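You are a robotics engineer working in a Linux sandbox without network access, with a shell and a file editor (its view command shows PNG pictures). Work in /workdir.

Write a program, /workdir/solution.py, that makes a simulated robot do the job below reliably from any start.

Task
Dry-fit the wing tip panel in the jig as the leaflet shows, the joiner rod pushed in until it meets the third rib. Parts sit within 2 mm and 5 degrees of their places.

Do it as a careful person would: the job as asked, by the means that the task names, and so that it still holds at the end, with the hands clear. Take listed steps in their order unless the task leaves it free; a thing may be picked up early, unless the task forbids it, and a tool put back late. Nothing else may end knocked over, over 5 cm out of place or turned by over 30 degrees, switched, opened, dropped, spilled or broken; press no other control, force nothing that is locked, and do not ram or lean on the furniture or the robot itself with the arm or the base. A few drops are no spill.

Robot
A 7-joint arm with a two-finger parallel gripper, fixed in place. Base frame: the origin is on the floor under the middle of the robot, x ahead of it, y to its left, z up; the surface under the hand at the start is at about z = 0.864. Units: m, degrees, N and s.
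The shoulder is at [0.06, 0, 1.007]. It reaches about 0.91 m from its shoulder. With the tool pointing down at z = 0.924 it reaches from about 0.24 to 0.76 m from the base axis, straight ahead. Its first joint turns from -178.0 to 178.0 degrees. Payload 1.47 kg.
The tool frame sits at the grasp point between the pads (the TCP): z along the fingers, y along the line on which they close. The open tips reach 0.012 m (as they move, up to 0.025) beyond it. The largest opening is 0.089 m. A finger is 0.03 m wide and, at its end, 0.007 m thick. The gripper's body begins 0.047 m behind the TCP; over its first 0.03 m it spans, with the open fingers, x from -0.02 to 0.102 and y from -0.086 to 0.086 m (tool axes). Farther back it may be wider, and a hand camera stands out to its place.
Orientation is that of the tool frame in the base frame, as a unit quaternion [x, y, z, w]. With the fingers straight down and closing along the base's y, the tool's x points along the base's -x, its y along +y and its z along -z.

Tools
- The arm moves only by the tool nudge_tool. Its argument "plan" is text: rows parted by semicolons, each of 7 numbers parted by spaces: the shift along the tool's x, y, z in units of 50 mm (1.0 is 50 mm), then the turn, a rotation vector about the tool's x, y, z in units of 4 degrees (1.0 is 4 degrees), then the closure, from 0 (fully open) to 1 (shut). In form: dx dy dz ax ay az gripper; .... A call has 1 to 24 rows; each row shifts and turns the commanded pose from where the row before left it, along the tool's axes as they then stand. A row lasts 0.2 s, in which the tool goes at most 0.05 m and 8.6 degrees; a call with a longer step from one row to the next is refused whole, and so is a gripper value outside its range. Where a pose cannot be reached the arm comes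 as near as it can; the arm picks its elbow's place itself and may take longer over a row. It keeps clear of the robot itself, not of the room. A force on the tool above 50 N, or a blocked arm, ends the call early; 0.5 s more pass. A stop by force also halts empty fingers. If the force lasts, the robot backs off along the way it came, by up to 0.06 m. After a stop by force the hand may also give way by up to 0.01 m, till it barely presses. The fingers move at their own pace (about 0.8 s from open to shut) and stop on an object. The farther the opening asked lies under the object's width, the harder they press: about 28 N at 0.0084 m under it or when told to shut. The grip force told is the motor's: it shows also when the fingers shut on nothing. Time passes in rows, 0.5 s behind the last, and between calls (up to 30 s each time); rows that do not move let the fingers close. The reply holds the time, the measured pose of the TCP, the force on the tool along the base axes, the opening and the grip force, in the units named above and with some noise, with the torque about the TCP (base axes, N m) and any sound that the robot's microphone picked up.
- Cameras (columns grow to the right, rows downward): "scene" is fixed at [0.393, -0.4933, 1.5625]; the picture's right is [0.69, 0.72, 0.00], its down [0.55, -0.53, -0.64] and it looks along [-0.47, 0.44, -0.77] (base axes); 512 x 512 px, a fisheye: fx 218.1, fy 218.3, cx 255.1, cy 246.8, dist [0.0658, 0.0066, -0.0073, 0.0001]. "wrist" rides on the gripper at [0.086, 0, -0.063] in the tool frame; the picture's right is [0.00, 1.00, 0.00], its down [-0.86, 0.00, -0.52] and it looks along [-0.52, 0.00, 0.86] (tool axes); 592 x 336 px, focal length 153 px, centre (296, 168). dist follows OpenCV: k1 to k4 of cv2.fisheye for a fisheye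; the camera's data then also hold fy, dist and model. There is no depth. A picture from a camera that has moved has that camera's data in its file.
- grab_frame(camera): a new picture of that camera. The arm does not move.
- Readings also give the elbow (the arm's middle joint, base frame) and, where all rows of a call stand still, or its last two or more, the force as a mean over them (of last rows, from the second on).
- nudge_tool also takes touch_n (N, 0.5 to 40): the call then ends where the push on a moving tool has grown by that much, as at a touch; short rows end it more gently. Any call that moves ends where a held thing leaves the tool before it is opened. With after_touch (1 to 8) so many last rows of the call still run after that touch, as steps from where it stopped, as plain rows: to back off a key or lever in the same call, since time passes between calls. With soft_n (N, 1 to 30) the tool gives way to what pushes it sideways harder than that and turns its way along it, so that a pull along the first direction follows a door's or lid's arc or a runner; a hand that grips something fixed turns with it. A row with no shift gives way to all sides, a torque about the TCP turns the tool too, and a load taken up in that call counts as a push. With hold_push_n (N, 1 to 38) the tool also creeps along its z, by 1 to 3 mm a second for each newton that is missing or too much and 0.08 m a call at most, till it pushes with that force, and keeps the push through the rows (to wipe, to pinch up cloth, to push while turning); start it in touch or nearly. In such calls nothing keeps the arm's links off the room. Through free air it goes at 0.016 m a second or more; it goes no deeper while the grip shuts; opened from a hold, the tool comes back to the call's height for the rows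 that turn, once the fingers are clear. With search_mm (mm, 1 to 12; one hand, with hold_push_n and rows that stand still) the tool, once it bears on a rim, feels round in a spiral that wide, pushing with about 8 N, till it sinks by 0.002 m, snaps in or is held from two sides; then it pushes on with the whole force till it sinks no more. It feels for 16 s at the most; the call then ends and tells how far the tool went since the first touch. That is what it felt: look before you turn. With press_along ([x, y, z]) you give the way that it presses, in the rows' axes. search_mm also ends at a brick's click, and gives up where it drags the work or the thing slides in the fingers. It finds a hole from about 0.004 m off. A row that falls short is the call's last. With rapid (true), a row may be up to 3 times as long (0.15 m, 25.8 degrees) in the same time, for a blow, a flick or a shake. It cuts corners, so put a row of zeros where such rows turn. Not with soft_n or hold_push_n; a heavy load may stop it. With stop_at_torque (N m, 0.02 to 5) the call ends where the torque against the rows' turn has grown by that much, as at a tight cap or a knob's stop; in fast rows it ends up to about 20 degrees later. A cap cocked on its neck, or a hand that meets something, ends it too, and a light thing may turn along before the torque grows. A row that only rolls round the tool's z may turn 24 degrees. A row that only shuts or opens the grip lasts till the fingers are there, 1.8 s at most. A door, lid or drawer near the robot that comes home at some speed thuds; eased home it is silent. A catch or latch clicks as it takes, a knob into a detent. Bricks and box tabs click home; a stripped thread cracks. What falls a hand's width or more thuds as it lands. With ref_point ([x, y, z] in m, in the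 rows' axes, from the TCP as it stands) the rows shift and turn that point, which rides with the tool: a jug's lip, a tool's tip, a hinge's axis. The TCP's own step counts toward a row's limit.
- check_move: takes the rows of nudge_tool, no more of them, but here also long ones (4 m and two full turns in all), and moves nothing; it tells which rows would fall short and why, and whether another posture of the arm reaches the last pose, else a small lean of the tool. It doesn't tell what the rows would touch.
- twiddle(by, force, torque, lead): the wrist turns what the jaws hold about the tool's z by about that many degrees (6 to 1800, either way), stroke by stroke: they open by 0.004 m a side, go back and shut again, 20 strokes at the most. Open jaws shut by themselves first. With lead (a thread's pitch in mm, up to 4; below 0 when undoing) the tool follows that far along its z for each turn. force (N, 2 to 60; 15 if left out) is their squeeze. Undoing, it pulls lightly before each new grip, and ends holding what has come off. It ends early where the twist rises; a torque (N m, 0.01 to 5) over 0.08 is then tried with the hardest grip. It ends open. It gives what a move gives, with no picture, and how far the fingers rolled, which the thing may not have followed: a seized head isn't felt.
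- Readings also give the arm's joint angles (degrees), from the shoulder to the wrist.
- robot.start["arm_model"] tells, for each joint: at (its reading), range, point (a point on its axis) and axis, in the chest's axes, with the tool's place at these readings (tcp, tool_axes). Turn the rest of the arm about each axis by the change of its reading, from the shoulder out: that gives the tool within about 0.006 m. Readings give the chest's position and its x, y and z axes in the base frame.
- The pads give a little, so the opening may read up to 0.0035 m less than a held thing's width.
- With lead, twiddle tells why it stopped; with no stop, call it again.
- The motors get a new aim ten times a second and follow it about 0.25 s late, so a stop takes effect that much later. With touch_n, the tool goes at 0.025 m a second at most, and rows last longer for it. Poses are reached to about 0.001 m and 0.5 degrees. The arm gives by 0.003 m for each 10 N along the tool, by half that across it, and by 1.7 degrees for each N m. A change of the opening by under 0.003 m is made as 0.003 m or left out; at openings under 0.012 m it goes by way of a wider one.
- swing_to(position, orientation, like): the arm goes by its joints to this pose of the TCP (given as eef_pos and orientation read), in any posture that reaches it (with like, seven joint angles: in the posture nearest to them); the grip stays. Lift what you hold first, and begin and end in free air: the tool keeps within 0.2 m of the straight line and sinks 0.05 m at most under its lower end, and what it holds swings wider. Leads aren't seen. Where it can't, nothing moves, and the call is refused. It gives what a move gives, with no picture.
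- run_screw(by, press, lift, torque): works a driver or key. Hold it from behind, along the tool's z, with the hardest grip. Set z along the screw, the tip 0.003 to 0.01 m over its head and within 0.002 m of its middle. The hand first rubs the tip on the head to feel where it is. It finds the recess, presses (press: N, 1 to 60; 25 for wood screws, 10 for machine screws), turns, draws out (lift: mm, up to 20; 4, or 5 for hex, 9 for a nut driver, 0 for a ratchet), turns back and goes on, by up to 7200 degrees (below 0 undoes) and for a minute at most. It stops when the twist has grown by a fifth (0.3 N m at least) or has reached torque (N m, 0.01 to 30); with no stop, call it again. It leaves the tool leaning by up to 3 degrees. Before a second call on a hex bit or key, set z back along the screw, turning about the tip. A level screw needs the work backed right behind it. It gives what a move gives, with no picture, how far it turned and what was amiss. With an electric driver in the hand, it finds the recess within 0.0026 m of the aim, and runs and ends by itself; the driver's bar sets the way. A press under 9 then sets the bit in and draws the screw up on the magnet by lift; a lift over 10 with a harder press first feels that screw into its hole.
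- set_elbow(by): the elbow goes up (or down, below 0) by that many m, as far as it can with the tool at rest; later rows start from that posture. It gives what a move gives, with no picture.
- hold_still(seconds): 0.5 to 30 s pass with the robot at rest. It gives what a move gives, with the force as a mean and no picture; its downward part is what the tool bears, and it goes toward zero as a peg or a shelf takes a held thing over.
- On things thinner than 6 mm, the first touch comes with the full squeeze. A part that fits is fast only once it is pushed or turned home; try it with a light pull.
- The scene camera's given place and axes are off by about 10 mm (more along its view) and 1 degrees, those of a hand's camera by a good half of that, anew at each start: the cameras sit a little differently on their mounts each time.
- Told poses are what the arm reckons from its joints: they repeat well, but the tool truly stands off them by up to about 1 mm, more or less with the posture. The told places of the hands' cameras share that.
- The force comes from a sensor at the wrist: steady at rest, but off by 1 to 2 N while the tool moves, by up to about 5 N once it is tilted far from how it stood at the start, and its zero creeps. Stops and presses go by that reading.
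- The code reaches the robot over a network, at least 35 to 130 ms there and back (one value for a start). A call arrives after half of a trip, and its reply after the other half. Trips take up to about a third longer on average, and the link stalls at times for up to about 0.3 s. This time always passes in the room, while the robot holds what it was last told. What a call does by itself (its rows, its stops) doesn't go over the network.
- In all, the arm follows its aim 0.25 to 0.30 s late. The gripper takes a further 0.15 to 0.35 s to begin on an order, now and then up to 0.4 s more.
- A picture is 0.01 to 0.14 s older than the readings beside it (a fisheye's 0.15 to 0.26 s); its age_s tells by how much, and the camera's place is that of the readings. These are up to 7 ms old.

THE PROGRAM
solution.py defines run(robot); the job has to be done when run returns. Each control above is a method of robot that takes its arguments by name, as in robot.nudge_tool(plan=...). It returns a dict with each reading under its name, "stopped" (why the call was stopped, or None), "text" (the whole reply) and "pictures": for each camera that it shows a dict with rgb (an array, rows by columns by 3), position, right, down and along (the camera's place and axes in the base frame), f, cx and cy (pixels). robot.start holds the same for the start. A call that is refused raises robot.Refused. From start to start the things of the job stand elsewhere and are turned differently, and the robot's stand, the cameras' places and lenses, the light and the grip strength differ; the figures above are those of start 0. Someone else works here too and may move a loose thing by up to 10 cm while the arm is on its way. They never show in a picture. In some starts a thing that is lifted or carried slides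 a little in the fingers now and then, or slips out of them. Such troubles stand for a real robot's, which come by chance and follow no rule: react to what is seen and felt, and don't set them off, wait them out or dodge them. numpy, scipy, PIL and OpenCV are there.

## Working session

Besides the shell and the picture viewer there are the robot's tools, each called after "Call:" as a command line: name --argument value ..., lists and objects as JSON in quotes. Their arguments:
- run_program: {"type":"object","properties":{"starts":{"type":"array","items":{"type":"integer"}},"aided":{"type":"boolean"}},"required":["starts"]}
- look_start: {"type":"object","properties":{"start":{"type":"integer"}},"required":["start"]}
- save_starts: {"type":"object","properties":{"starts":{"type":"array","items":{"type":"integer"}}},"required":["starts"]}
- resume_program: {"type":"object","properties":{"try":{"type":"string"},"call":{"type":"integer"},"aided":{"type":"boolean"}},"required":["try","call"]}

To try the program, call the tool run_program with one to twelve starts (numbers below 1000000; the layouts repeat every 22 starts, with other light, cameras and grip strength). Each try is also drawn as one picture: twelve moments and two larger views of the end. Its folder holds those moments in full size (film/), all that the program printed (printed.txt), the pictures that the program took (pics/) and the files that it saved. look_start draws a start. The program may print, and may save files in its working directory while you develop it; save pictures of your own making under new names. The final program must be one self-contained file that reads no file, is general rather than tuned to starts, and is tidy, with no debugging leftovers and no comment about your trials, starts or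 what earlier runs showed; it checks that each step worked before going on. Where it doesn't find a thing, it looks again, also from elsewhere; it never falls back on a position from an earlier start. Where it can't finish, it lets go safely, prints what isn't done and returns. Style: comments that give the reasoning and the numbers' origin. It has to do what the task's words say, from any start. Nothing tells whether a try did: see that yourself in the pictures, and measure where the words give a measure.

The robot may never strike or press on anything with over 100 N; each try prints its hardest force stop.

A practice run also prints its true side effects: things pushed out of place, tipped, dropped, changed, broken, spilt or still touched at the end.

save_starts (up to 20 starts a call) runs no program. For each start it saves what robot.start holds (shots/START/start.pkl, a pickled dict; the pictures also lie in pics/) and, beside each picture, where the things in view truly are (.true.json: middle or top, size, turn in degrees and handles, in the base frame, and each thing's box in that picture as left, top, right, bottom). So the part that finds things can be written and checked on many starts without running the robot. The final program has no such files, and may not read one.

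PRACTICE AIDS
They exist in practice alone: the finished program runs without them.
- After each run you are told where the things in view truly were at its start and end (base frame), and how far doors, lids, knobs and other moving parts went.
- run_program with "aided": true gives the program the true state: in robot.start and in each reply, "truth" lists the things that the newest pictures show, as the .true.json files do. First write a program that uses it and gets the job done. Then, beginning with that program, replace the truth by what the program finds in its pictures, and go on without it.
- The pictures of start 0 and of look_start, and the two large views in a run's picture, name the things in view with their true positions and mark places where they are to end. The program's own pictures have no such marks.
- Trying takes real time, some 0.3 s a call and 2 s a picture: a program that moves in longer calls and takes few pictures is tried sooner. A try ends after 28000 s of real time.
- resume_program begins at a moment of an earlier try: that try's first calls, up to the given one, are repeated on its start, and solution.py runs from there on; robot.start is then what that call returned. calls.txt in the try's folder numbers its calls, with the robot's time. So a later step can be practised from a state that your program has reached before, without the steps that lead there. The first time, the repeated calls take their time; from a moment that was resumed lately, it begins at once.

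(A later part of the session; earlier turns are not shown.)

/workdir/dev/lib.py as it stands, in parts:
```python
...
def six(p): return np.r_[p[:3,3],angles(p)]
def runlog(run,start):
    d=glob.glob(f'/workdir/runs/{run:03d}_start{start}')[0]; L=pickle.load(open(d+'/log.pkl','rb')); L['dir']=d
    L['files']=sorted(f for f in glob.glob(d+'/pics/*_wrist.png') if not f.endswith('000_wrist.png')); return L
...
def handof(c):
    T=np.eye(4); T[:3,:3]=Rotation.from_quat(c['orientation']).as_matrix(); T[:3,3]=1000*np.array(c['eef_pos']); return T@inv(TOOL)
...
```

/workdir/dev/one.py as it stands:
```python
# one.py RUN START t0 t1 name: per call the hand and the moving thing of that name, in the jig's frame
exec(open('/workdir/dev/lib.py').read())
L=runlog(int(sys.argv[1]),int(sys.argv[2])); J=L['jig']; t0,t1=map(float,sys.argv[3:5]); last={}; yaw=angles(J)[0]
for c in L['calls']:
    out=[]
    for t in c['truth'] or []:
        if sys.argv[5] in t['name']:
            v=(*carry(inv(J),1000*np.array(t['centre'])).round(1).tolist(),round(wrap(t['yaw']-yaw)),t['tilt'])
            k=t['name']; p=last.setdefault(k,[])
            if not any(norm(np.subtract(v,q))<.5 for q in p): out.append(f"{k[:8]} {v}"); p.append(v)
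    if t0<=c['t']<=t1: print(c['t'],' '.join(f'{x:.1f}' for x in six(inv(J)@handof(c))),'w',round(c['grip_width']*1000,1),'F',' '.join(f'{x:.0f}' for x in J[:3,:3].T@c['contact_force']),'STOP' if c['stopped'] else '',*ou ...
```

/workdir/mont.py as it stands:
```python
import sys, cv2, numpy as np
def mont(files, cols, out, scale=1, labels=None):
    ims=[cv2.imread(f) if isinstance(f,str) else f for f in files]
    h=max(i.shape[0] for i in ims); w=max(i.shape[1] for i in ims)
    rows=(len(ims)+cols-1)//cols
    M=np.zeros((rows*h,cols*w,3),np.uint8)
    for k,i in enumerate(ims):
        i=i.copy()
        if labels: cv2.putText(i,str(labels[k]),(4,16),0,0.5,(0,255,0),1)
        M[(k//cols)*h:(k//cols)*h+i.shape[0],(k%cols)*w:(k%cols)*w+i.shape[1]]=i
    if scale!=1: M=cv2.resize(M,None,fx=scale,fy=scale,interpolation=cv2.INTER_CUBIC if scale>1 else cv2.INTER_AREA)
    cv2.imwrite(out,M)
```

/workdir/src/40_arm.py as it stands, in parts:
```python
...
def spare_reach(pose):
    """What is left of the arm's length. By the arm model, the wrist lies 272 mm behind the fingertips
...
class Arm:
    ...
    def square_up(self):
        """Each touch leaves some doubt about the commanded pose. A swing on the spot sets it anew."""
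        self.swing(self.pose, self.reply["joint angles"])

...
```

```bash
cd /workdir; for s in 47 46 40; do echo == $s; python3 dev/story.py 33 $s; done; echo == 38;  python3 dev/story.py 33 38 | head -48
```

```text
== 47
KEEP survey t 37.8
DROPPED the main spar slipped out of the fingers
#0 t65 true [-32 -176 2.6 ] tilt 90 seek [-31 -177 2.9 -1.9 .22 -91] .55
     pinned [-0.3 -0.4 0.3 -0.1 0 0 ] [0 -0.1 0.2]
     drag [-15 12] 0 [-20 16.4 0.8 -0.1 -0.1 -0.2] [-1 1.4 4 ] None
#1 t114 true [-23 -183 2.6 ] tilt 90 seek [-23 -184 3.1 -2 -0.2 -92 ] .67
     pinned [0.2 -0.4 0.2 -0.1 0 -0.3] [0 0.2 0.9]
     drag [-15 0] 0 [-20 -0.2 0.4 -0.1 -0.1 -0.3] [-1.6 0.5 4.2] None
#2 t158 true [-9.1 -183 2.6 ] tilt 90 seek [-9.4 -184 2.7 -2 -0.1 -92] .65
     pinned [0.2 0.5 0.5 -0.1 -0.1 -0.1] [0 -0.3 0.5]
     drag [0 6] 0 [0.7 7.7 0.8 -0.1 -0.1 -0.3] [1.1 1.1 3.2] None
#3 t206 true [-10.5 -187 2.6 ] tilt 90 seek [-10.1 -188 3.3 -1.7 -0.1 -92] .67
     pinned [0.2 -0.5 -0.1 -0.1 0 -0.3] [-0.3 0.2 -0.2]
     grab [-142 0 -2 0 0 0 ] 26 0
     grip 18.1 [0 0.2 -0.1] [-0.2 0 -0.1 0 0.1 0.1]
     pushed False [0.6 -3.2 -6.9 -0.2 -0.2 0.1] [-0.5 -0.8 2.6]
     pushed False [0.6 3.5 -6 -0.2 -0.2 -0.3] [1 1.3 3.2]
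     pushed False [0.7 2.1 -6.7 -0.2 -0.3 0] [-0.3 -0.1 3.9]
     grip 0 [0.1 -0.1 -0.1] [0.5 0.3 -0.4 -0.2 -0.3 0]
#4 t298 true [35 -14.8 0.6 ] tilt 90 seek [35 -14.6 .21 -180 .26 -77] .45
     pinned [0.5 0.4 1.1 -0.2 0 -0.1] [-0.3 -0.3 0.2]
     drag [0 6] 0 [-1.2 8 0.4 180 0 -0.1] [-1.2 -1.4 3.6] None
#5 t351 true [34 -8.5 0.6 ] tilt 90 seek [34 -8.1 .91 -180 .13 -79] .45
     pinned [0.5 0.4 0.3 0.1 0 0 ] [-0.2 0 0.4]
     grab [0 0 -2.2 180 0 0 ] 30 0
     grip 18.1 [-0.2 0.3 0.9] [-0.1 0 0.7 0.1 0 0 ]
     pushed False [0.8 -3.5 -6.8 -0.1 0 -0.1] [-1.1 0 2.7]
     pushed False [0 3.6 -6.4 -0.1 0 -0.5] [1.4 1.7 3.6]
     pushed False [-0.1 2.2 -6.6 -0.1 0 -0.3] [-0.3 -0.6 4.1]
     grip 0 [0 0 -0.2] [-0.2 0.1 -0.5 -0.1 0.1 0]
#6 t437 true [35 -14.8 0.6 ] tilt 90 seek [35 -14.6 -0.1 -180 .32 -76] .44
     pinned [0.3 0.1 1.4 -0.1 0.1 0] [-0.2 0 0.3]
     drag [0 6] 0 [0 8.4 0.8 180 0 0 ] [-1.2 -1.1 3.9] None
#7 t489 true [34 -9.9 0.6 ] tilt 90 seek [35 -9.6 .86 -180 .29 -79] .45
     pinned [0 -0.1 0.2 -0.2 0.1 -0.1] [0.2 -0.2 0.3]
     grab [0 0 -2.3 180 0 0 ] 30 0
     grip 18.1 [-0.6 -0.1 1 ] [-0.2 0 0.9 -0.2 0 -0.3]
     pushed False [0.1 -3.5 -6.9 0.1 -0.1 0] [-0.4 -0.2 2.4]
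     pushed False [0 3.7 -6.2 -0.1 -0.1 -0.2] [1.4 0.8 3.3]
     pushed False [0.2 2.4 -6.6 0.1 -0.1 0] [-0.4 -0.6 3.5]
     grip 0 [0.3 -0.2 -0.5] [-0.1 0.5 -0.8 0.1 -0.1 0]
<run_path>.Trouble: the main spar could not be brought back
KEEP
== 46
KEEP survey t 37.8
DROPPED the main spar slipped out of the fingers
#0 t64 true [31 -187 2.4 ] tilt 90 seek [31 -187 3.1 -3.1 0 89] .60
     pinned [-0.4 -0.5 0.3 -0.3 0.1 -0.1] [-0.2 -0.1 0.4]
     drag [15 0] 0 [21 0.5 0.8 180 0 -0.3] [-0.9 0.9 2.3] None
#1 t113 true [43 -187 2.4 ] tilt 90 seek [43 -187 3.3 -3.1 0 88] .64
     pinned [0.1 0.3 0.3 0 -0.1 -0.1 ] [-0.5 -0.3 0.4]
     grab [142 0 -2.1 180 0 0 ] 30 0
     grip 18.1 [-0.3 0.2 0.1] [0 -0.4 -0.5 0.1 -0.1 -0.1 ]
     pushed False [-0.2 -3.3 -6.7 -0.2 -0.1 -0.2] [-0.5 -0.8 2.9]
     pushed False [-0.1 3.4 -5.9 -0.2 -0.1 -0.5] [1 1.1 2.9]
     pushed False [0.1 1.6 -6.5 -0.2 -0.1 -0.2] [-0.5 -0.8 3.4]
     grip 0 [-0.3 0.3 0 ] [0.1 0 0 -0.2 0 0 ]
#2 t191 true [35 -14.1 0.4 ] tilt 90 seek [35 -14.3 .79 -180 .25 -79] .44
     pinned [0 -0.6 0.8 -0.3 0.1 0] [-0.4 0.2 0.3]
     drag [0 6] 0 [-0.4 8.6 0.8 180 0 -0.3] [-1.3 0 3.1] None
#3 t241 true [35 -9.9 0.4 ] tilt 90 seek [35 -9 .57 -180 .12 -78] .45
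     pinned [0.1 -0.2 1.1 -0.2 0 -0.1] [-0.3 -0.1 -0.2]
     grab [0 0 -2.2 180 0 0 ] 30 0
     grip 18.1 [-0.1 0.2 0.7] [0.1 0 0.7 -0.2 0 -0.1]
     pushed False [0.1 -3.1 -6.8 0 -0.1 0] [-0.9 -0.5 2.6]
     pushed False [0.1 3.5 -5.8 0 -0.1 -0.2] [1.3 0.8 2.6]
     pushed False [0.1 1.8 -6.2 0 0 0 ] [-0.3 -0.9 3.2]
     grip 0 [-0.3 0.2 -0.3] [0 0.3 -0.7 0 0 0.1]
#4 t324 true [35 -14.1 0.4 ] tilt 90 seek [35 -14.2 .52 -180 .03 -78] .43
     pinned [-0.3 0 1.1 -0.1 0.2 -0.2] [-0.4 -0.4 0.4]
     grab [0 0 -2.2 180 0 0 ] 30 0
     grip 18.1 [0 -0.1 0.6] [0.1 -0.1 0.9 -0.1 0.2 -0.2]
<run_path>.Trouble: the hand met something on its way down
KEEP
== 40
KEEP survey t 39.4
DROPPED the main spar slipped out of the fingers
#0 t66 true [53 -184 11 ] tilt 0 seek [54 -184 11.5 -2.2 .01 -0.3] .46
     grab [0 0 -5 0 0 0 ] 15.1 0
     grip 2.8 [0.2 0.1 0.1] [-0.1 -0.7 -2.7 -0.1 0.2 0 ]
#1 t123 true [50 -183 4 ] tilt 0
     grip 2.8 [0.1 -0.1 -0.2] [-0.3 -0.6 -0.8 -0.2 0 -0.2]
KEEP spar t 172.5
KEEP edge t 219.3
DROPPED the rib 2 of the holder slipped out of the fingers
#2 t254 true [295 3.9 1 ] tilt 90 seek [297 3.1 -0.2 101 -1.3 87] .38
     pinned [0.4 -0.4 1.8 0.1 0 0 ] [0.3 0 0.4]
     drag [0 6] 0 [0.8 11.1 0.9 0 -0.1 -0.2] [0.3 -1.8 4.4] None
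#3 t306 true [290 3.9 1 ] tilt 90 seek [291 4 .87 101 .08 90] .39
     pinned [0.3 -0.2 0.6 -0.1 0.2 0] [0.4 -0.2 0.5]
     grab [64 6.9 -2.3 0 0 0 ] 25 0
<run_path>.Trouble: the arm did not get through (out of reach)
KEEP
== 38
KEEP survey t 39.3
DROPPED the main spar slipped out of the fingers
#0 t67 true [-2.5 -175 11.2 ] tilt 0 seek [-1.8 -175 11.1 -5.4 -0.1 .11] .50
     grab [0 0 -5 180 0 0 ] 15 0
     grip 2.8 [-0.1 0.3 0 ] [-0.3 0.2 -3 0.2 -0.1 0.1]
#1 t120 true [-1.8 -174 4.2 ] tilt 0
     grip 2.8 [0 0 -0.1] [-0.3 0.2 -0.1 -0.1 -0.1 0.1]
KEEP spar t 167.4
KEEP edge t 215.8
DROPPED the rib 2 of the holder slipped out of the fingers
#2 t248 true [245 -106 1.2 ] tilt 90 seek [246 -107 2.3 90 -0.2 89] .39
     pinned [0 0.3 -0.5 0 -0.1 0.1] [0 0 0.2]
     grab [52 5 -1.9 0 0 0 ] 29 0
     grip 17.2 [-0.3 0.6 0.6] [0.5 0.3 0.2 0 -0.1 0.1]
     prop [-45 -100 0 0 0 0] 0 True [-0.3 -0.2 0.2 -0.1 0 0] [-0.2 -0.2 0 ]
     pushed True [-0.2 -27 -11.9 90 0 0 ] [-0.1 0.3 -0.1]
     grip 3.2 [-0.8 -1.7 6 ] [0.2 -0.7 3.2 0 -0.1 -0.1]
#3 t361 true [238 -109 6.2 ] tilt 0
     grip 2.8 [-0.1 0 -0.1] [0.4 -0.2 -0.6 0 -0.1 -0.2]
KEEP rib1 t 417.0
DROPPED the rib 5 of the holder slipped out of the fingers
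#4 t438 true [310 -116 1.2 ] tilt 90 seek [310 -117 2.1 88 -0.3 -92] .36
     pinned [0.5 -0.3 -0.4 0 0.1 0.1] [0 0 0.2]
     grab [-70 7.6 -1.9 180 0 0 ] 24 0
     grip 12 [0 0.1 -0.3] [-0.5 0 0.5 -0.1 0.1 0.1]
     prop [-20 -100 0 0 0 0] 0 True [0.1 -0.1 0.1 0.2 0.2 0] [-0.1 0.1 -0.1]
     pushed False [0 -22 -12.6 90 -0.2 -0.1] [-0.1 0.2 -0.3]
     grip 0 [0 0.1 -0.5] [0.3 0.3 -0.4 0.2 -0.3 -0.1]
#5 t539 true [-19.4 -113 -7.8 ] tilt 120 seek [-19.4 -111 -3.8 .28 4.5 -102] .26
#6 t544 true [-19.4 -113 -7.8 ] tilt 120 seek [-19.4 -111 -3.8 .28 4.5 -102] .26
#7 t580 true [-19.4 -113 -7.8 ] tilt 120 seek [-19.4 -111 -3.8 .28 4.5 -102] .26
#8 t614 true [-19.4 -113 -7.8 ] tilt 120 seek [-19.4 -111 -3.8 .28 4.5 -102] .26
#9 t648 true [-19.4 -113 -7.8 ] tilt 120 seek [-17.7 -110 2.6 -1.1 5.5 -80] .30
#10 t682 true [-19.4 -113 -7.8 ] tilt 120 seek [-17.7 -110 2.6 -1.1 5.5 -80] .30
#11 t716 true [-19.4 -113 -7.8 ] tilt 120 seek [-17.7 -110 2.6 -1.1 5.5 -80] .30
#12 t750 true [-19.4 -113 -7.8 ] tilt 120 seek [-17.7 -110 2.6 -1.1 5.5 -80] .30
     pinned [-0.3 0.1 -7.9 0.1 0.3 0] [0.3 -0.1 -0.4]
#13 t823 true [-20 -114 -7.8 ] tilt 119 seek [-19.5 -112 -4.7 -1 6.6 -101] .29
#14 t830 true [-20 -114 -7.8 ] tilt 119 seek [-19.5 -112 -4.7 -1 6.6 -101] .29
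#15 t866 true [-20 -114 -7.8 ] tilt 119 seek [-19.5 -112 -4.7 -1 6.6 -101] .29
#16 t900 true [-20 -114 -7.8 ] tilt 119 seek [-19.5 -112 -4.7 -1 6.6 -101] .29
#17 t933 true [-20 -114 -7.8 ] tilt 119 seek [-19.5 -112 -4.7 -1 6.6 -101] .29
#18 t968 true [-20 -114 -7.8 ] tilt 119 seek [-19.5 -112 -4.7 -1 6.6 -101] .29
#19 t1001 true [-20 -114 -7.8 ] tilt 119 seek [-19.5 -112 -4.7 -1 6.6 -101] .29
     pinned [0 0.1 -1 0 -0.1 0] [0.5 0.1 -0.2]
     drag [-15 12] 6 [-19.7 16.4 0.1 -0.2 -0.3 -0.1] [0.5 2 3.1] None
#20 t1087 true [-7.4 -132 -7.8 ] tilt 121 seek [-60 -222 12.3 -5 -6.5 -12.4] .25
#21 t1092 true [-7.4 -132 -7.8 ] tilt 121 seek [-50 -225 4.7 -2 -2.6 93] .29
```

```bash
cd /workdir; python3 dev/one.py 33 38 487 535 ' rib' | cut -c1-130; echo; python3 dev/one.py 33 38 305 330 ' rib' | cut -c1-130; echo;  python3 dev/one.py 33 46 290 315 'main' | cut -c1-130; for s in 41 42; do python3 dev/story.py 33 $s | grep -v "^#\|pinned\|KEEP"; done
```

```text
487.5 309.7 -116.5 27.5 87.5 0.1 0.1 w 0.0 F -0 0 -1  bored ro (310.1, -116.1, 1.2, -9, 90)
488.4 309.6 -116.3 27.6 87.5 0.1 0.1 w 0.0 F -0 0 -1 
489.2 309.8 -116.2 59.2 87.4 -0.0 0.1 w 0.0 F -0 0 -0 
491.3 320.9 -47.7 59.6 87.4 0.1 0.1 w 23.9 F -0 0 -0 
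493.2 320.3 -47.7 28.5 87.4 0.1 0.1 w 23.9 F -0 0 -0 
495.3 320.4 -47.5 0.3 87.5 0.1 0.1 w 23.9 F -0 0 -0 
497.0 320.6 -47.6 0.3 87.4 0.1 0.1 w 12.0 F -0 0 -0  bored ro (317.2, -117.5, 2.2, 145, 90)
499.2 320.4 -47.2 24.3 87.4 0.1 0.1 w 12.0 F -0 0 -0  bored ro (317.2, -117.5, 26.2, 142, 90)
500.0 321.0 -47.6 58.2 87.4 0.1 0.1 w 12.0 F 0 0 -1  bored ro (317.9, -118.2, 60.2, 141, 90)
503.7 49.5 -109.2 58.3 0.2 -0.0 35.1 w 12.0 F -0 0 -0  bored ro (-20.8, -110.1, 59.2, -90, 56)
506.3 49.9 -109.1 8.5 0.2 0.0 35.0 w 12.0 F -0 0 -0  bored ro (-20.8, -110.1, 12.2, -85, 56)
508.5 50.1 -109.1 -6.3 0.2 0.0 35.0 w 12.0 F -0 0 -0 STOP bored ro (-20.1, -110.8, 5.2, -74, 57)
510.2 49.9 -108.7 -5.1 0.2 -0.0 35.1 w 17.2 F -0 0 2  bored ro (-20.8, -110.1, 2.2, -65, 71)
511.5 49.9 -109.3 19.1 0.2 -0.0 35.1 w 17.6 F -0 -0 -0  bored ro (-21.5, -113.7, -7.8, 78, 123)
512.4 50.2 -109.3 19.2 0.2 -0.0 35.1 w 17.6 F -0 0 -0 
513.2 50.2 -109.9 59.2 0.2 -0.0 35.1 w 18.1 F -0 -0 -0 
516.5 -20.1 -141.5 58.5 89.9 -0.2 -0.1 w 0.0 F -0 0 -1 
520.0 -20.6 -141.9 -12.5 90.0 -0.2 -0.1 w 0.0 F -0 0 -0 
522.0 -20.0 -122.0 -12.6 90.0 -0.2 -0.1 w 0.0 F -0 0 -0  bored ro (-20.1, -103.8, -3.8, 89, 167)
522.8 -20.1 -124.8 -12.2 90.0 -0.3 -0.1 w 0.0 F -0 0 -1  bored ro (-20.1, -105.2, -3.8, 89, 162)
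524.1 -19.7 -124.6 12.7 90.0 -0.3 -0.1 w 0.0 F -0 -0 -0  bored ro (-19.4, -112.9, -7.8, 77, 120)
524.9 -19.7 -124.7 12.3 90.0 -0.2 -0.1 w 0.0 F -0 -0 -1 
526.0 -19.9 -124.5 58.5 90.0 -0.3 -0.1 w 0.0 F -0 0 -1 
529.0 -20.0 -102.4 58.4 179.8 -0.3 -0.1 w 16.0 F -0 0 -1 
530.9 -20.3 -102.7 28.1 -179.8 -0.3 -0.0 w 16.0 F 0 0 -0 
532.7 -20.4 -102.3 0.3 -179.8 -0.3 -0.1 w 16.0 F -0 0 -0 
534.4 -20.3 -102.3 0.3 -179.8 -0.3 -0.1 w 0.0 F -0 0 -0 

305.6 239.8 -53.9 0.0 90.5 -0.2 0.1 w 17.2 F -1 0 1  bored ro (243.6, -106.1, 2.2, -129, 90) outer ri (209.0, -108.2, 6.2, -3, 0) 
307.0 240.0 -53.7 24.5 90.5 -0.2 0.1 w 17.2 F 0 0 -1  bored ro (243.6, -106.1, 26.2, -126, 90)
307.8 240.2 -54.4 57.9 90.5 -0.2 0.1 w 17.2 F -0 1 -0  bored ro (243.6, -106.1, 60.2, -127, 90)
311.4 -97.6 -106.5 58.5 179.9 -0.0 -35.0 w 17.2 F 0 1 -0  bored ro (-45.6, -105.1, 61.2, 89, 55)
314.0 -97.1 -107.1 9.3 -180.0 0.0 -35.0 w 17.2 F -0 -0 -0  bored ro (-44.9, -105.9, 12.2, 89, 55)
316.3 -97.2 -106.9 -4.6 179.9 -0.0 -35.0 w 17.2 F -0 -0 0 STOP bored ro (-44.9, -105.9, -1.8, 89, 55)
318.0 -97.2 -106.9 -4.6 179.9 -0.0 -35.0 w 23.2 F -0 -0 -0  bored ro (-45.6, -108.0, -5.8, 90, 47)
319.2 -97.1 -107.0 20.1 179.9 0.0 -34.9 w 23.2 F -0 -0 -0 
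320.1 -97.3 -106.9 20.0 179.9 -0.0 -35.0 w 23.2 F -0 0 -0 
321.1 -97.4 -107.0 59.2 180.0 -0.1 -35.0 w 23.2 F -0 0 -0 
324.3 -45.0 -141.3 58.8 90.0 -0.0 0.1 w 0.0 F -0 0 -0 
327.8 -45.4 -142.2 -12.5 90.1 -0.0 0.1 w 0.0 F -1 -0 0 
329.9 -45.2 -126.7 -11.9 90.1 0.0 0.0 w 0.0 F -0 0 -0 STOP bored ro (-46.3, -104.4, -3.8, 90, 34)

290.3 35.3 -9.1 27.1 180.0 -0.0 -0.1 w 30.0 F -0 -0 -0 
292.4 35.3 -9.0 -0.1 180.0 -0.0 -0.1 w 30.0 F -0 -0 0 STOP
294.3 35.3 -9.0 0.2 180.0 -0.0 -0.1 w 18.1 F -0 0 1  slotted  (35.5, -9.9, 1.4, 0, 90)
295.7 35.0 -9.0 24.7 180.0 -0.0 -0.1 w 18.1 F -0 0 -0  slotted  (34.8, -9.2, 25.4, 0, 90)
296.5 35.3 -9.7 58.2 -179.9 -0.0 -0.1 w 18.1 F -0 -0 -1  slotted  (35.5, -9.9, 59.4, 0, 90)
297.3 35.4 -26.8 58.3 180.0 -0.1 -0.2 w 18.1 F -0 -0 -0  slotted  (35.5, -26.9, 59.4, 0, 90)
299.1 35.4 -27.1 28.8 180.0 -0.1 -0.1 w 18.1 F -0 -0 -0  slotted  (35.5, -26.9, 29.4, 0, 90)
300.1 34.5 -21.7 28.8 180.0 -0.1 -0.1 w 18.1 F -0 -0 -0 
301.8 35.3 -21.3 28.8 180.0 -0.1 -0.1 w 27.3 F -0 -0 -0 
303.0 35.1 -22.2 53.5 180.0 -0.1 -0.1 w 27.3 F -0 -0 -0 
303.8 35.1 -22.0 53.7 180.0 -0.1 -0.1 w 27.3 F -0 0 -0 
304.6 35.2 -21.9 58.9 180.0 -0.1 -0.2 w 27.3 F -0 0 -0 
305.9 34.9 -26.9 58.6 180.0 -0.1 -0.2 w 30.0 F -0 -0 -0 
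308.9 34.7 -26.5 2.5 180.0 -0.1 -0.3 w 30.0 F -0 -1 3 
310.6 34.9 -25.8 2.9 180.0 -0.1 -0.1 w 21.3 F -0 1 3 
312.1 34.9 -20.9 2.0 180.0 -0.1 0.0 w 21.3 F -0 -1 3 
313.7 35.0 -27.5 3.0 180.0 -0.1 -0.2 w 21.6 F 0 1 3 
314.8 34.8 -25.8 2.6 180.0 0.0 0.0 w 21.3 F 0 -1 3 
DROPPED the main spar slipped out of the fingers
     grab [0 0 -4.2 0 0 0 ] 17.2 0
     grip 2.8 [0.2 -0.2 0.1] [-0.1 0.3 -1.8 0.1 -0.1 -0.2]
     grip 2.8 [0.1 -0.2 0 ] [-0.3 0 -0.4 0.2 0.2 -0.1]
DROPPED the rib 2 of the holder slipped out of the fingers
     grab [52 5 -1.8 0 0 0 ] 29 0
     grip 17.1 [-0.2 0.4 0.8] [-0.1 0.1 0.4 0.2 0 -0.1]
     prop [10 -100 0 0 0 0] 0 False [-0.1 -0.1 0.2 -0.2 -0.1 -0.1 ] [-0.1 -0.1 0 ]
     pushed True [0 -25 -11.2 90 -0.3 -0.2] [-0.4 -0.5 0.5]
     grip 3.1 [-1 -1.1 4 ] [0 0 2.1 -0.2 0.1 0]
     grip 2.8 [-0.1 0.2 0.4] [0 -0.3 -0.5 0.1 0.1 0.1]
DROPPED the rib 5 of the holder slipped out of the fingers
     grip 2.8 [-0.1 0 0.7] [-0.2 0 0.2 -0.2 0.1 -0.1]
DROPPED the rib 1 of the holder slipped out of the fingers
     grip 3.1 [0 -0.2 0.3] [0.2 -0.5 0.3 0.2 0 0.1]
DROPPED the main spar slipped out of the fingers
     grab [0 0 -4.3 180 0 0 ] 15 0
     grip 2.7 [-0.2 -0.2 0.4] [-0.1 -0.2 -3 0.1 0 -0.1]
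     grip 2.7 [0.1 0 0.1] [0.1 -0.2 -0.7 0 -0.1 0]
DROPPED the rib 2 of the holder slipped out of the fingers
     drag [0 6] 0 [0 7.4 0.8 0 0 0 ] [1.4 -0.8 3.8] None
     grab [58 5.8 -2.8 0 0 0 ] 28 0
     grip 15.6 [-0.1 0.1 0.3] [-0.3 0.1 -1 -0.2 0.1 0.1]
     prop [0 -100 0 0 0 0] 0 True [-0.4 -0.2 -0.1 0.1 -0.3 0] [-0.6 0.5 1 ]
     pushed False [-0.2 -22 -12.5 90 0 0.3] [0 0.2 0.2]
     grip 2.7 [-0.5 0.1 0.3] [-0.1 -0.1 0.3 0.1 0.1 0]
     grip 2.7 [-0.3 0.5 0.4] [-0.5 -1 0 -0.2 0 0.1]
DROPPED the rib 5 of the holder slipped out of the fingers
     grab [0 0 -0.5 0 0 0 ] 15.1 0
     grip 2.7 [0 0.6 0.3] [-0.1 0 -1.2 -0.1 -0.1 -0.1]
     grip 3.1 [-0.1 0.2 1.2] [0.3 0 0.4 -0.2 0.2 0.1]
DROPPED the rib 1 of the holder slipped out of the fingers
     grab [0 0 -0.9 180 0 0 ] 15.1 0
     grip 3.1 [-0.1 0.5 0.1] [0 0.5 -2.4 -0.1 -0.2 0]
     grip 3.1 [-0.2 0.3 0.1] [0 0.6 0.2 0.1 0.1 0.1]
```

```bash
cd /workdir; tail -22 runs/033_start40/notes.txt | grep -v "^    \+[~^]" | cut -c1-150 | tail -14; python3 dev/one.py 33 40 352 365 'xx'; python3 - <<'E'
exec(open('/workdir/dev/lib.py').read())
L=runlog(33,40)
for c in L['calls'][-5:]: print(c['t'],six(handof(c)).round(1),round(spare_reach(handof(c))),c['joint angles'],c['text'][-200:].replace('\n',' ') if c is L['calls'][-2] else '')
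E
```

```text
  File "solution.py", line 1491, in install
    self.recover(part, drop.pose)
  File "solution.py", line 1265, in recover
    pose = self.bring_back(part, pose)
  File "solution.py", line 1235, in bring_back
    self.close_on(grip, opening, 0 if flat else 2.5)
  File "solution.py", line 915, in close_on
    arm.travel(leaning(above(grip, 28)), self.bench + CLEAR)
  File "solution.py", line 713, in travel
    self.go(leaning(above(goal, max(min(clear, self.aim[2, 3]) - goal[2, 3], 0))))
  File "solution.py", line 690, in go
    raise Trouble(f"the arm did not get through ({stopped or 'out of reach'})")
<run_path>.Trouble: the arm did not get through (out of reach)

354.7 290.7 4.3 27.4 100.6 0.1 0.0 w 0.0 F 0 0 -1 
355.5 290.7 4.4 27.3 100.6 0.1 0.0 w 0.0 F 0 0 -1 
357.1 290.5 4.5 58.0 100.6 0.1 0.0 w 0.0 F 0 0 -0 
358.9 274.3 64.7 58.0 100.4 -1.6 -0.1 w 24.8 F 2 -18 0 
359.8 273.6 65.6 57.4 100.4 -2.0 -0.3 w 24.8 F -0 -2 2 
360.7 274.6 64.3 57.9 100.7 -1.5 -0.3 w 24.8 F 1 -15 2 
361.6 274.7 65.1 57.9 100.7 -1.9 -0.4 w 24.8 F -1 -1 1 
357.1 [664.7 -60.1 938.   10.7   0.1   0. ] 79 [-3.5, 27.7, -2.9, 80.3, 1.4, 72.1, -17.2] 
358.9 [724.8 -43.8 938.   10.4  -1.6  -0.1] 33 [-2.5, 41.2, -2.3, 59.3, 1.7, 78.0, -15.0] 
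359.8 [725.7 -43.2 937.4  10.4  -2.   -0.3] 34 [-2.5, 40.6, -2.2, 60.4, 1.7, 77.1, -15.1] 
360.7 [724.5 -44.2 937.9  10.8  -1.5  -0.3] 32 [-2.5, 41.2, -2.3, 59.3, 1.6, 78.0, -15.3] 921, -0.0119, 1.1931] joints allow a turn about the tool's z of: [200.0, -170.0] chest position: [-0.0004, -0.0001, 1.007] chest axes: [[1.0, 0.0, 0.0005], [0.0, 1.0, 0.0001], [-0.0005, -0.0001, 1.0]]
361.6 [725.3 -44.2 937.9  10.8  -1.9  -0.4] 34 [-2.5, 40.7, -2.2, 60.1, 1.6, 77.2, -15.4] 
```

```bash
cd /workdir && wc -l src/*.py && cat go.sh && cat src/10_geometry.py src/20_kit.py
```

```text
  153 src/10_geometry.py
   90 src/20_kit.py
  315 src/30_vision.py
  179 src/40_arm.py
  232 src/50_job.py
  299 src/55_recover.py
  241 src/60_fit.py
   48 src/70_run.py
   55 src/90_debug.py
 1612 total
#!/bin/bash
# [X='python settings'] go.sh [run state]: build, for a fresh start or for a resume; prints the call number
cd /workdir
if [ -n "$1" ]; then echo "RESUME = ('$1', '$2')" > /tmp/r.py; t=$(grep "KEEP $2 " runs/$1/notes.txt | awk '{print $4}'); awk -v t=$t '$2==t {print; exit}' runs/$1/calls.txt; else echo "RESUME = None" > /tmp/r.py; fi
echo "DROP = []; $X" >> /tmp/r.py
./build.sh /tmp/r.py exp/e8.py exp/e5.py
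"""Dry-fits a model wing's tip panel in its jig, in the order of the leaflet.

Lengths are in mm and angles in degrees; a pose is a 4 x 4 matrix with its z axis up.
"""
from collections import namedtuple
from functools import cached_property
from itertools import product

import cv2
import numpy as np
from numpy.linalg import inv, norm
from scipy.spatial.transform import Rotation


class Trouble(Exception):
    """A step did not work out; the text says what was seen or felt."""


class Dropped(Trouble):
    """A part has left the fingers; pose tells where it was when that was noticed."""

    def __init__(self, part, pose):
        super().__init__(f"the {part.name} slipped out of the fingers")
        self.pose = pose


# ---------------------------------------------------------------- poses

def frame(x=0.0, y=0.0, z=0.0, yaw=0.0, pitch=0.0, roll=0.0):
    pose = np.eye(4)
    pose[:3, :3] = Rotation.from_euler("ZYX", [yaw, pitch, roll], degrees=True).as_matrix()
    pose[:3, 3] = x, y, z
    return pose


def twist(six):
    """The pose for a shift and a rotation vector."""
    pose = np.eye(4)
    pose[:3, :3] = Rotation.from_rotvec(six[3:], degrees=True).as_matrix()
    pose[:3, 3] = six[:3]
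    return pose


def untwist(pose):
    return np.r_[pose[:3, 3], Rotation.from_matrix(pose[:3, :3]).as_rotvec(degrees=True)]


def carry(pose, points):
    return np.asarray(points, float) @ pose[:3, :3].T + pose[:3, 3]


def angles(pose):
    """Yaw, pitch and roll, as frame takes them."""
    return Rotation.from_matrix(pose[:3, :3]).as_euler("ZYX", degrees=True)


def level(pose, z=None):
    """The same place and heading without any tilt."""
    return frame(pose[0, 3], pose[1, 3], pose[2, 3] if z is None else z, angles(pose)[0])


def wrap(angle):
    return (angle + 180) % 360 - 180


# ---------------------------------------------------------------- solids

class Prism:
    """An outline drawn out along one axis. The outline is given in the two axes that follow
    that one (y z, z x or x y); the far cap may slope along the outline's second axis."""

    def __init__(self, outline, axis, low, high, slope=0.0):
        flat = np.array(outline, float)
        after = np.roll(flat, -1, axis=0)
        if np.sum(flat[:, 0] * after[:, 1] - flat[:, 1] * after[:, 0]) < 0:
            flat = flat[::-1]
        self.outline, self.low, self.high, self.slope = flat, low, high, slope
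        self.sides = np.roll(flat, -1, axis=0) - flat
        self.order = [(axis + 1) % 3, (axis + 2) % 3, axis]

        count = len(flat)
        near = np.c_[flat, np.full(count, low)]
        far = np.c_[flat, high + slope * flat[:, 1]]
        out = np.c_[self.sides[:, 1], -self.sides[:, 0], np.zeros(count)]
        out /= norm(out, axis=1, keepdims=True)
        under, over = np.tile([0, 0, -1.0], (count, 1)), np.tile([0, -slope, 1.0], (count, 1))
        # An edge is its two ends and the normals of the two faces that meet in it.
        edges = np.vstack([np.stack([near, np.roll(near, -1, axis=0), out, under], axis=1),
                           np.stack([far, np.roll(far, -1, axis=0), out, over], axis=1),
                           np.stack([near, far, out, np.roll(out, 1, axis=0)], axis=1)])
        self.edges = edges[..., np.argsort(self.order)]
        self.bounds = np.array([near.min(axis=0), far.max(axis=0)])

    def blocks(self, starts, ways):
        """Which of these rays pass through the solid."""
        starts, ways = starts[:, self.order], ways[:, self.order] + 1e-12
        spans = (self.bounds[:, None] - starts) / ways
        near = np.flatnonzero(np.maximum(spans.min(axis=0).max(axis=1), 0) < spans.max(axis=0).min(axis=1))
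        blocked = np.zeros(len(starts), bool)
        if len(near):
            start, way = starts[near, None], ways[near, None]
            gap = self.outline - start[..., :2]
            across = way[..., 0] * self.sides[:, 1] - way[..., 1] * self.sides[:, 0] + 1e-12
            run = (gap[..., 0] * self.sides[:, 1] - gap[..., 1] * self.sides[:, 0]) / across
            share = (gap[..., 0] * way[..., 1] - gap[..., 1] * way[..., 0]) / across
            wall = (share >= 0) & (share < 1)
            hit = start + run[..., None] * way
            between = (hit[..., 2] > self.low) & (hit[..., 2] < self.high + self.slope * hit[..., 1])
            blocked[near] = (wall & between & (run > 0)).any(axis=1)
            # A cap is met inside the outline if an odd number of walls lies beyond that point.
            for height, slope in ((self.low, 0.0), (self.high, self.slope)):
                cap = (height + slope * start[..., 1] - start[..., 2]) / (way[..., 2] - slope * way[..., 1])
                blocked[near] |= (cap[:, 0] > 0) & ((wall & (run > cap)).sum(axis=1) % 2 == 1)
        return blocked


def box(x0, x1, y0, y1, z0, z1):
    return Prism([(x0, y0), (x1, y0), (x1, y1), (x0, y1)], 2, z0, z1)


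def round_bar(length, diameter):
    turn = np.radians(np.arange(0, 360, 15))
    return Prism(diameter / 2 * np.c_[np.cos(turn), np.sin(turn)], 0, -length / 2, length / 2)


def points_on(shape):
    """Points along all edges, at most 3 mm apart."""
    edges = np.vstack([prism.edges for prism in shape])
    return np.vstack([np.linspace(start, end, int(norm(end - start) / 3) + 2) for start, end in edges[:, :2]])


def core_of(shape):
    """The frame in the middle of a shape, with x along its length."""
    low, high = points_on(shape).min(axis=0), points_on(shape).max(axis=0)
    return frame(*(low + high) / 2, 90 * np.argmax(high - low))


def size_of(shape):
    """Length, width and height."""
    return np.ptp(carry(inv(core_of(shape)), points_on(shape)), axis=0)


DEBUG = []  #D
# A shape is a list of prisms; a body is a shape at a pose.
Body = namedtuple("Body", "shape pose")


def alone(shape):
    return [Body(shape, np.eye(4))]


def placed(pose, bodies):
    return [Body(body.shape, pose @ body.pose) for body in bodies]


# ---------------------------------------------------------------- the kit
# All sizes were measured in close pictures of the parts. The jig's frame has its origin in the
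# middle of the plan, x from root to tip and y from the leading to the trailing edge.

BENCH_Z = 864.0                  # the task's figure; the fingertips feel for the true height
BOARD = 16.3                     # the plan lies this far over the bench
FRONT_EDGE = -100.0              # of the board under the plan
CLEAR = 75.0                     # at this height over the bench a held part passes over the finished panel
STATIONS = (-125, -75, -25, 25, 75, 125)
SPAR_Y = -35.0
RIB_Y = -10.0                    # a rib's middle; its slot is 25 ahead of that
BORE = (-11.0, 12.3)             # y and z of the holes for the rod


def clamp_jaw(x, side):
    section = [(1.8, 0), (11, 0), (11, 8.8), (3.3, 8.8), (1.8, 6.8)]
    return Prism([(SPAR_Y + side * y, z) for y, z in section], 0, x - 8, x + 8)


JIG = [box(-165, 165, -95, 95, -0.01, 0),
       box(-159.3, -148.1, -42.8, -27.2, 0, 25.7), box(-159.3, -148.1, -80.8, -67.2, 0, 17.7),
       box(-159.3, -148.1, 63.1, 79, 0, 4.5),
       box(148.1, 159.3, 29.1, 79, 0, 4.5), box(148.1, 159.3, -64.9, -23, 0, 9.7)]
for _x in (-100, 0, 100):
    JIG += [clamp_jaw(_x, 1), clamp_jaw(_x, -1),
            box(_x - 8, _x + 8, 52.1, 58.6, 0, 3.4), box(_x - 15, _x + 15, 85.6, 94.8, 0, 4.4)]
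BUILDING_BOARD = [box(-170, 170, FRONT_EDGE, 100, -BOARD, -0.3)]


def notched(depth_from, depth_to):
    """The six notches along one side of a 295 mm stick, as (x, depth) corners."""
    corners = [(-147.5, depth_from)]
    for x in STATIONS:
        corners += [(x - 1.8, depth_from), (x - 1.8, depth_to), (x + 1.8, depth_to), (x + 1.8, depth_from)]
    return corners + [(147.5, depth_from)]


# Flat parts have their origin in the middle of the underside, round ones on the axis.
SPAR = [Prism([(z, x) for x, z in notched(18, 9)] + [(0, 147.5), (0, -147.5)], 1, -1.5, 1.5)]
TRAILING_EDGE = [Prism(notched(-13, -6.3) + [(147.5, 13), (-147.5, 13)], 2, 0, 4.5, slope=-7 / 26)]
TOP_SPAR = [box(-136.5, 136.5, -3, 3, 0, 6)]
DOWEL = [round_bar(273, 6)]
ROD = [round_bar(130, 10)]

_CHIN = [(-45, 0), (-57, 0.6), (-66, 1.5), (-72.5, 4.6), (-75, 8.9), (-72.5, 12.6), (-67.4, 17)]
_CHEEK = [(-60.6, 20.5), (-55, 22.7), (-47, 24.8), (-38, 26.2), (-28.3, 26.9)]
_BACK = [(-21.7, 27), (-10, 26.4), (0, 25.2), (15, 22.6), (30, 19), (45, 14.8), (60, 10.2)]
RIB = [Prism(_CHIN + [(-67.4, 10.5), (-60.6, 10.5)] + _CHEEK + [(-28.3, 21), (-21.7, 21)] + _BACK
             + [(75, 5), (75, 0), (-23.3, 0), (-23.3, 9), (-26.7, 9), (-26.7, 0)], 0, -1.5, 1.5)]
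# The tip block has the ribs' outline and origin, without the notches and the end of the tail.
TIP_BLOCK = [Prism(_CHIN + _CHEEK + _BACK + [(68, 7.8), (68, 0), (-23.1, 0), (-23.1, 18.5), (-26.9, 18.5), (-26.9, 0)],
                   0, -10, 10)]

# The three grey-blue stands, each with its origin on the bench.
RIB_HOLDER = [box(-90, 90, -65.2, 59.4, 0, 7.7), box(-90, 90, -51.5, -42, 7.7, 15.7), box(-90, 90, 29, 41, 7.7, 15.7)]
STICK_REST = [box(-80, 80, -54, 50, 0, 3), box(-80, -70, -54, 50, 3, 17.6), box(70, 80, -54, 50, 3, 17.6)]
_FORK = [(-17.3, 3), (17.3, 3), (17.3, 18), (5.5, 18), (5.5, 14.6), (-5.5, 14.6), (-5.5, 18), (-17.3, 18)]
ROD_REST = [box(-45.3, 45.3, -17.3, 17.3, 0, 3), Prism(_FORK, 0, -45.3, -35.3), Prism(_FORK, 0, 35.3, 45.3)]

# A stand: its shape, the room that it takes with its parts, the size and height of the patch of colour
# that it makes from above, and how it may be turned against that patch. The tip block lies on the
# bare bench and is its own patch.
Stand = namedtuple("Stand", "name shape extent patch height yaws")
STICKS = Stand("stick rest", STICK_REST, (300, 115), (160, 90), 10, (0, 180))
RIBS = Stand("rib holder", RIB_HOLDER, (185, 155), (175, 120), 10, (0, 180))
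JOINER = Stand("joiner rest", ROD_REST, (135, 40), (90, 35), 8, (0,))
BARE = Stand("tip block", [], (25, 155), (140, 20), 20, (90, 270))
STANDS = [STICKS, RIBS, JOINER, BARE]

# A part: where it lies on its stand, the hand's pose on it, its width between the fingers, and how much
# wider they open for it.
Part = namedtuple("Part", "name shape stand stored grip width play", defaults=[11])
# Sticks are taken 50 mm from the jig's middle, where neither clamps nor ribs are in the way.
MAIN_SPAR = Part("main spar", SPAR, STICKS, frame(0, 0, 10.8), frame(-50, 0, 9.5, 180), 3)
EDGE = Part("trailing edge", TRAILING_EDGE, STICKS, frame(0, 33.9, 17.6), frame(50, 0, -1.2, 180), 26)
NOSE = Part("leading edge dowel", DOWEL, STICKS, frame(0, -46.9, 19.3), frame(roll=12) @ frame(-39.5, 0, -5, 180), 6)
CAP = Part("top spar", TOP_SPAR, STICKS, frame(0, -23.9, 16.2), frame(-39.5, 0, -1, 180), 6)
# Ribs are taken just behind the slot, with the hand leaning 10 degrees to reach the root stations.
HELD_RIBS = [Part(f"rib {slot + 1} of the holder", RIB, RIBS, frame(28 * slot - 70, 0, 8.2),
                  frame(0, 0, 6, 90, -10), 3) for slot in range(6)]
# The block ends up against the last rib, so the fingers may take its crown only.
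BLOCK = Part("tip block", TIP_BLOCK, BARE, frame(), frame(0, -22, 20.5, 90), 20, 16)
# The rod is taken behind the fork of its rest, which lets it pass both bores in one grip.
JOINER_ROD = Part("joiner rod", ROD, JOINER, frame(0, 0, 19.6), frame(-63, 0, -5), 10)
PARTS = [MAIN_SPAR, EDGE, *HELD_RIBS, BLOCK, NOSE, CAP, JOINER_ROD]

# Ways to move a part in search of its seat: along the jig, across it and round the upright.
ALONG, ACROSS, ROUND = np.eye(6)[[0, 1, 5]]
```

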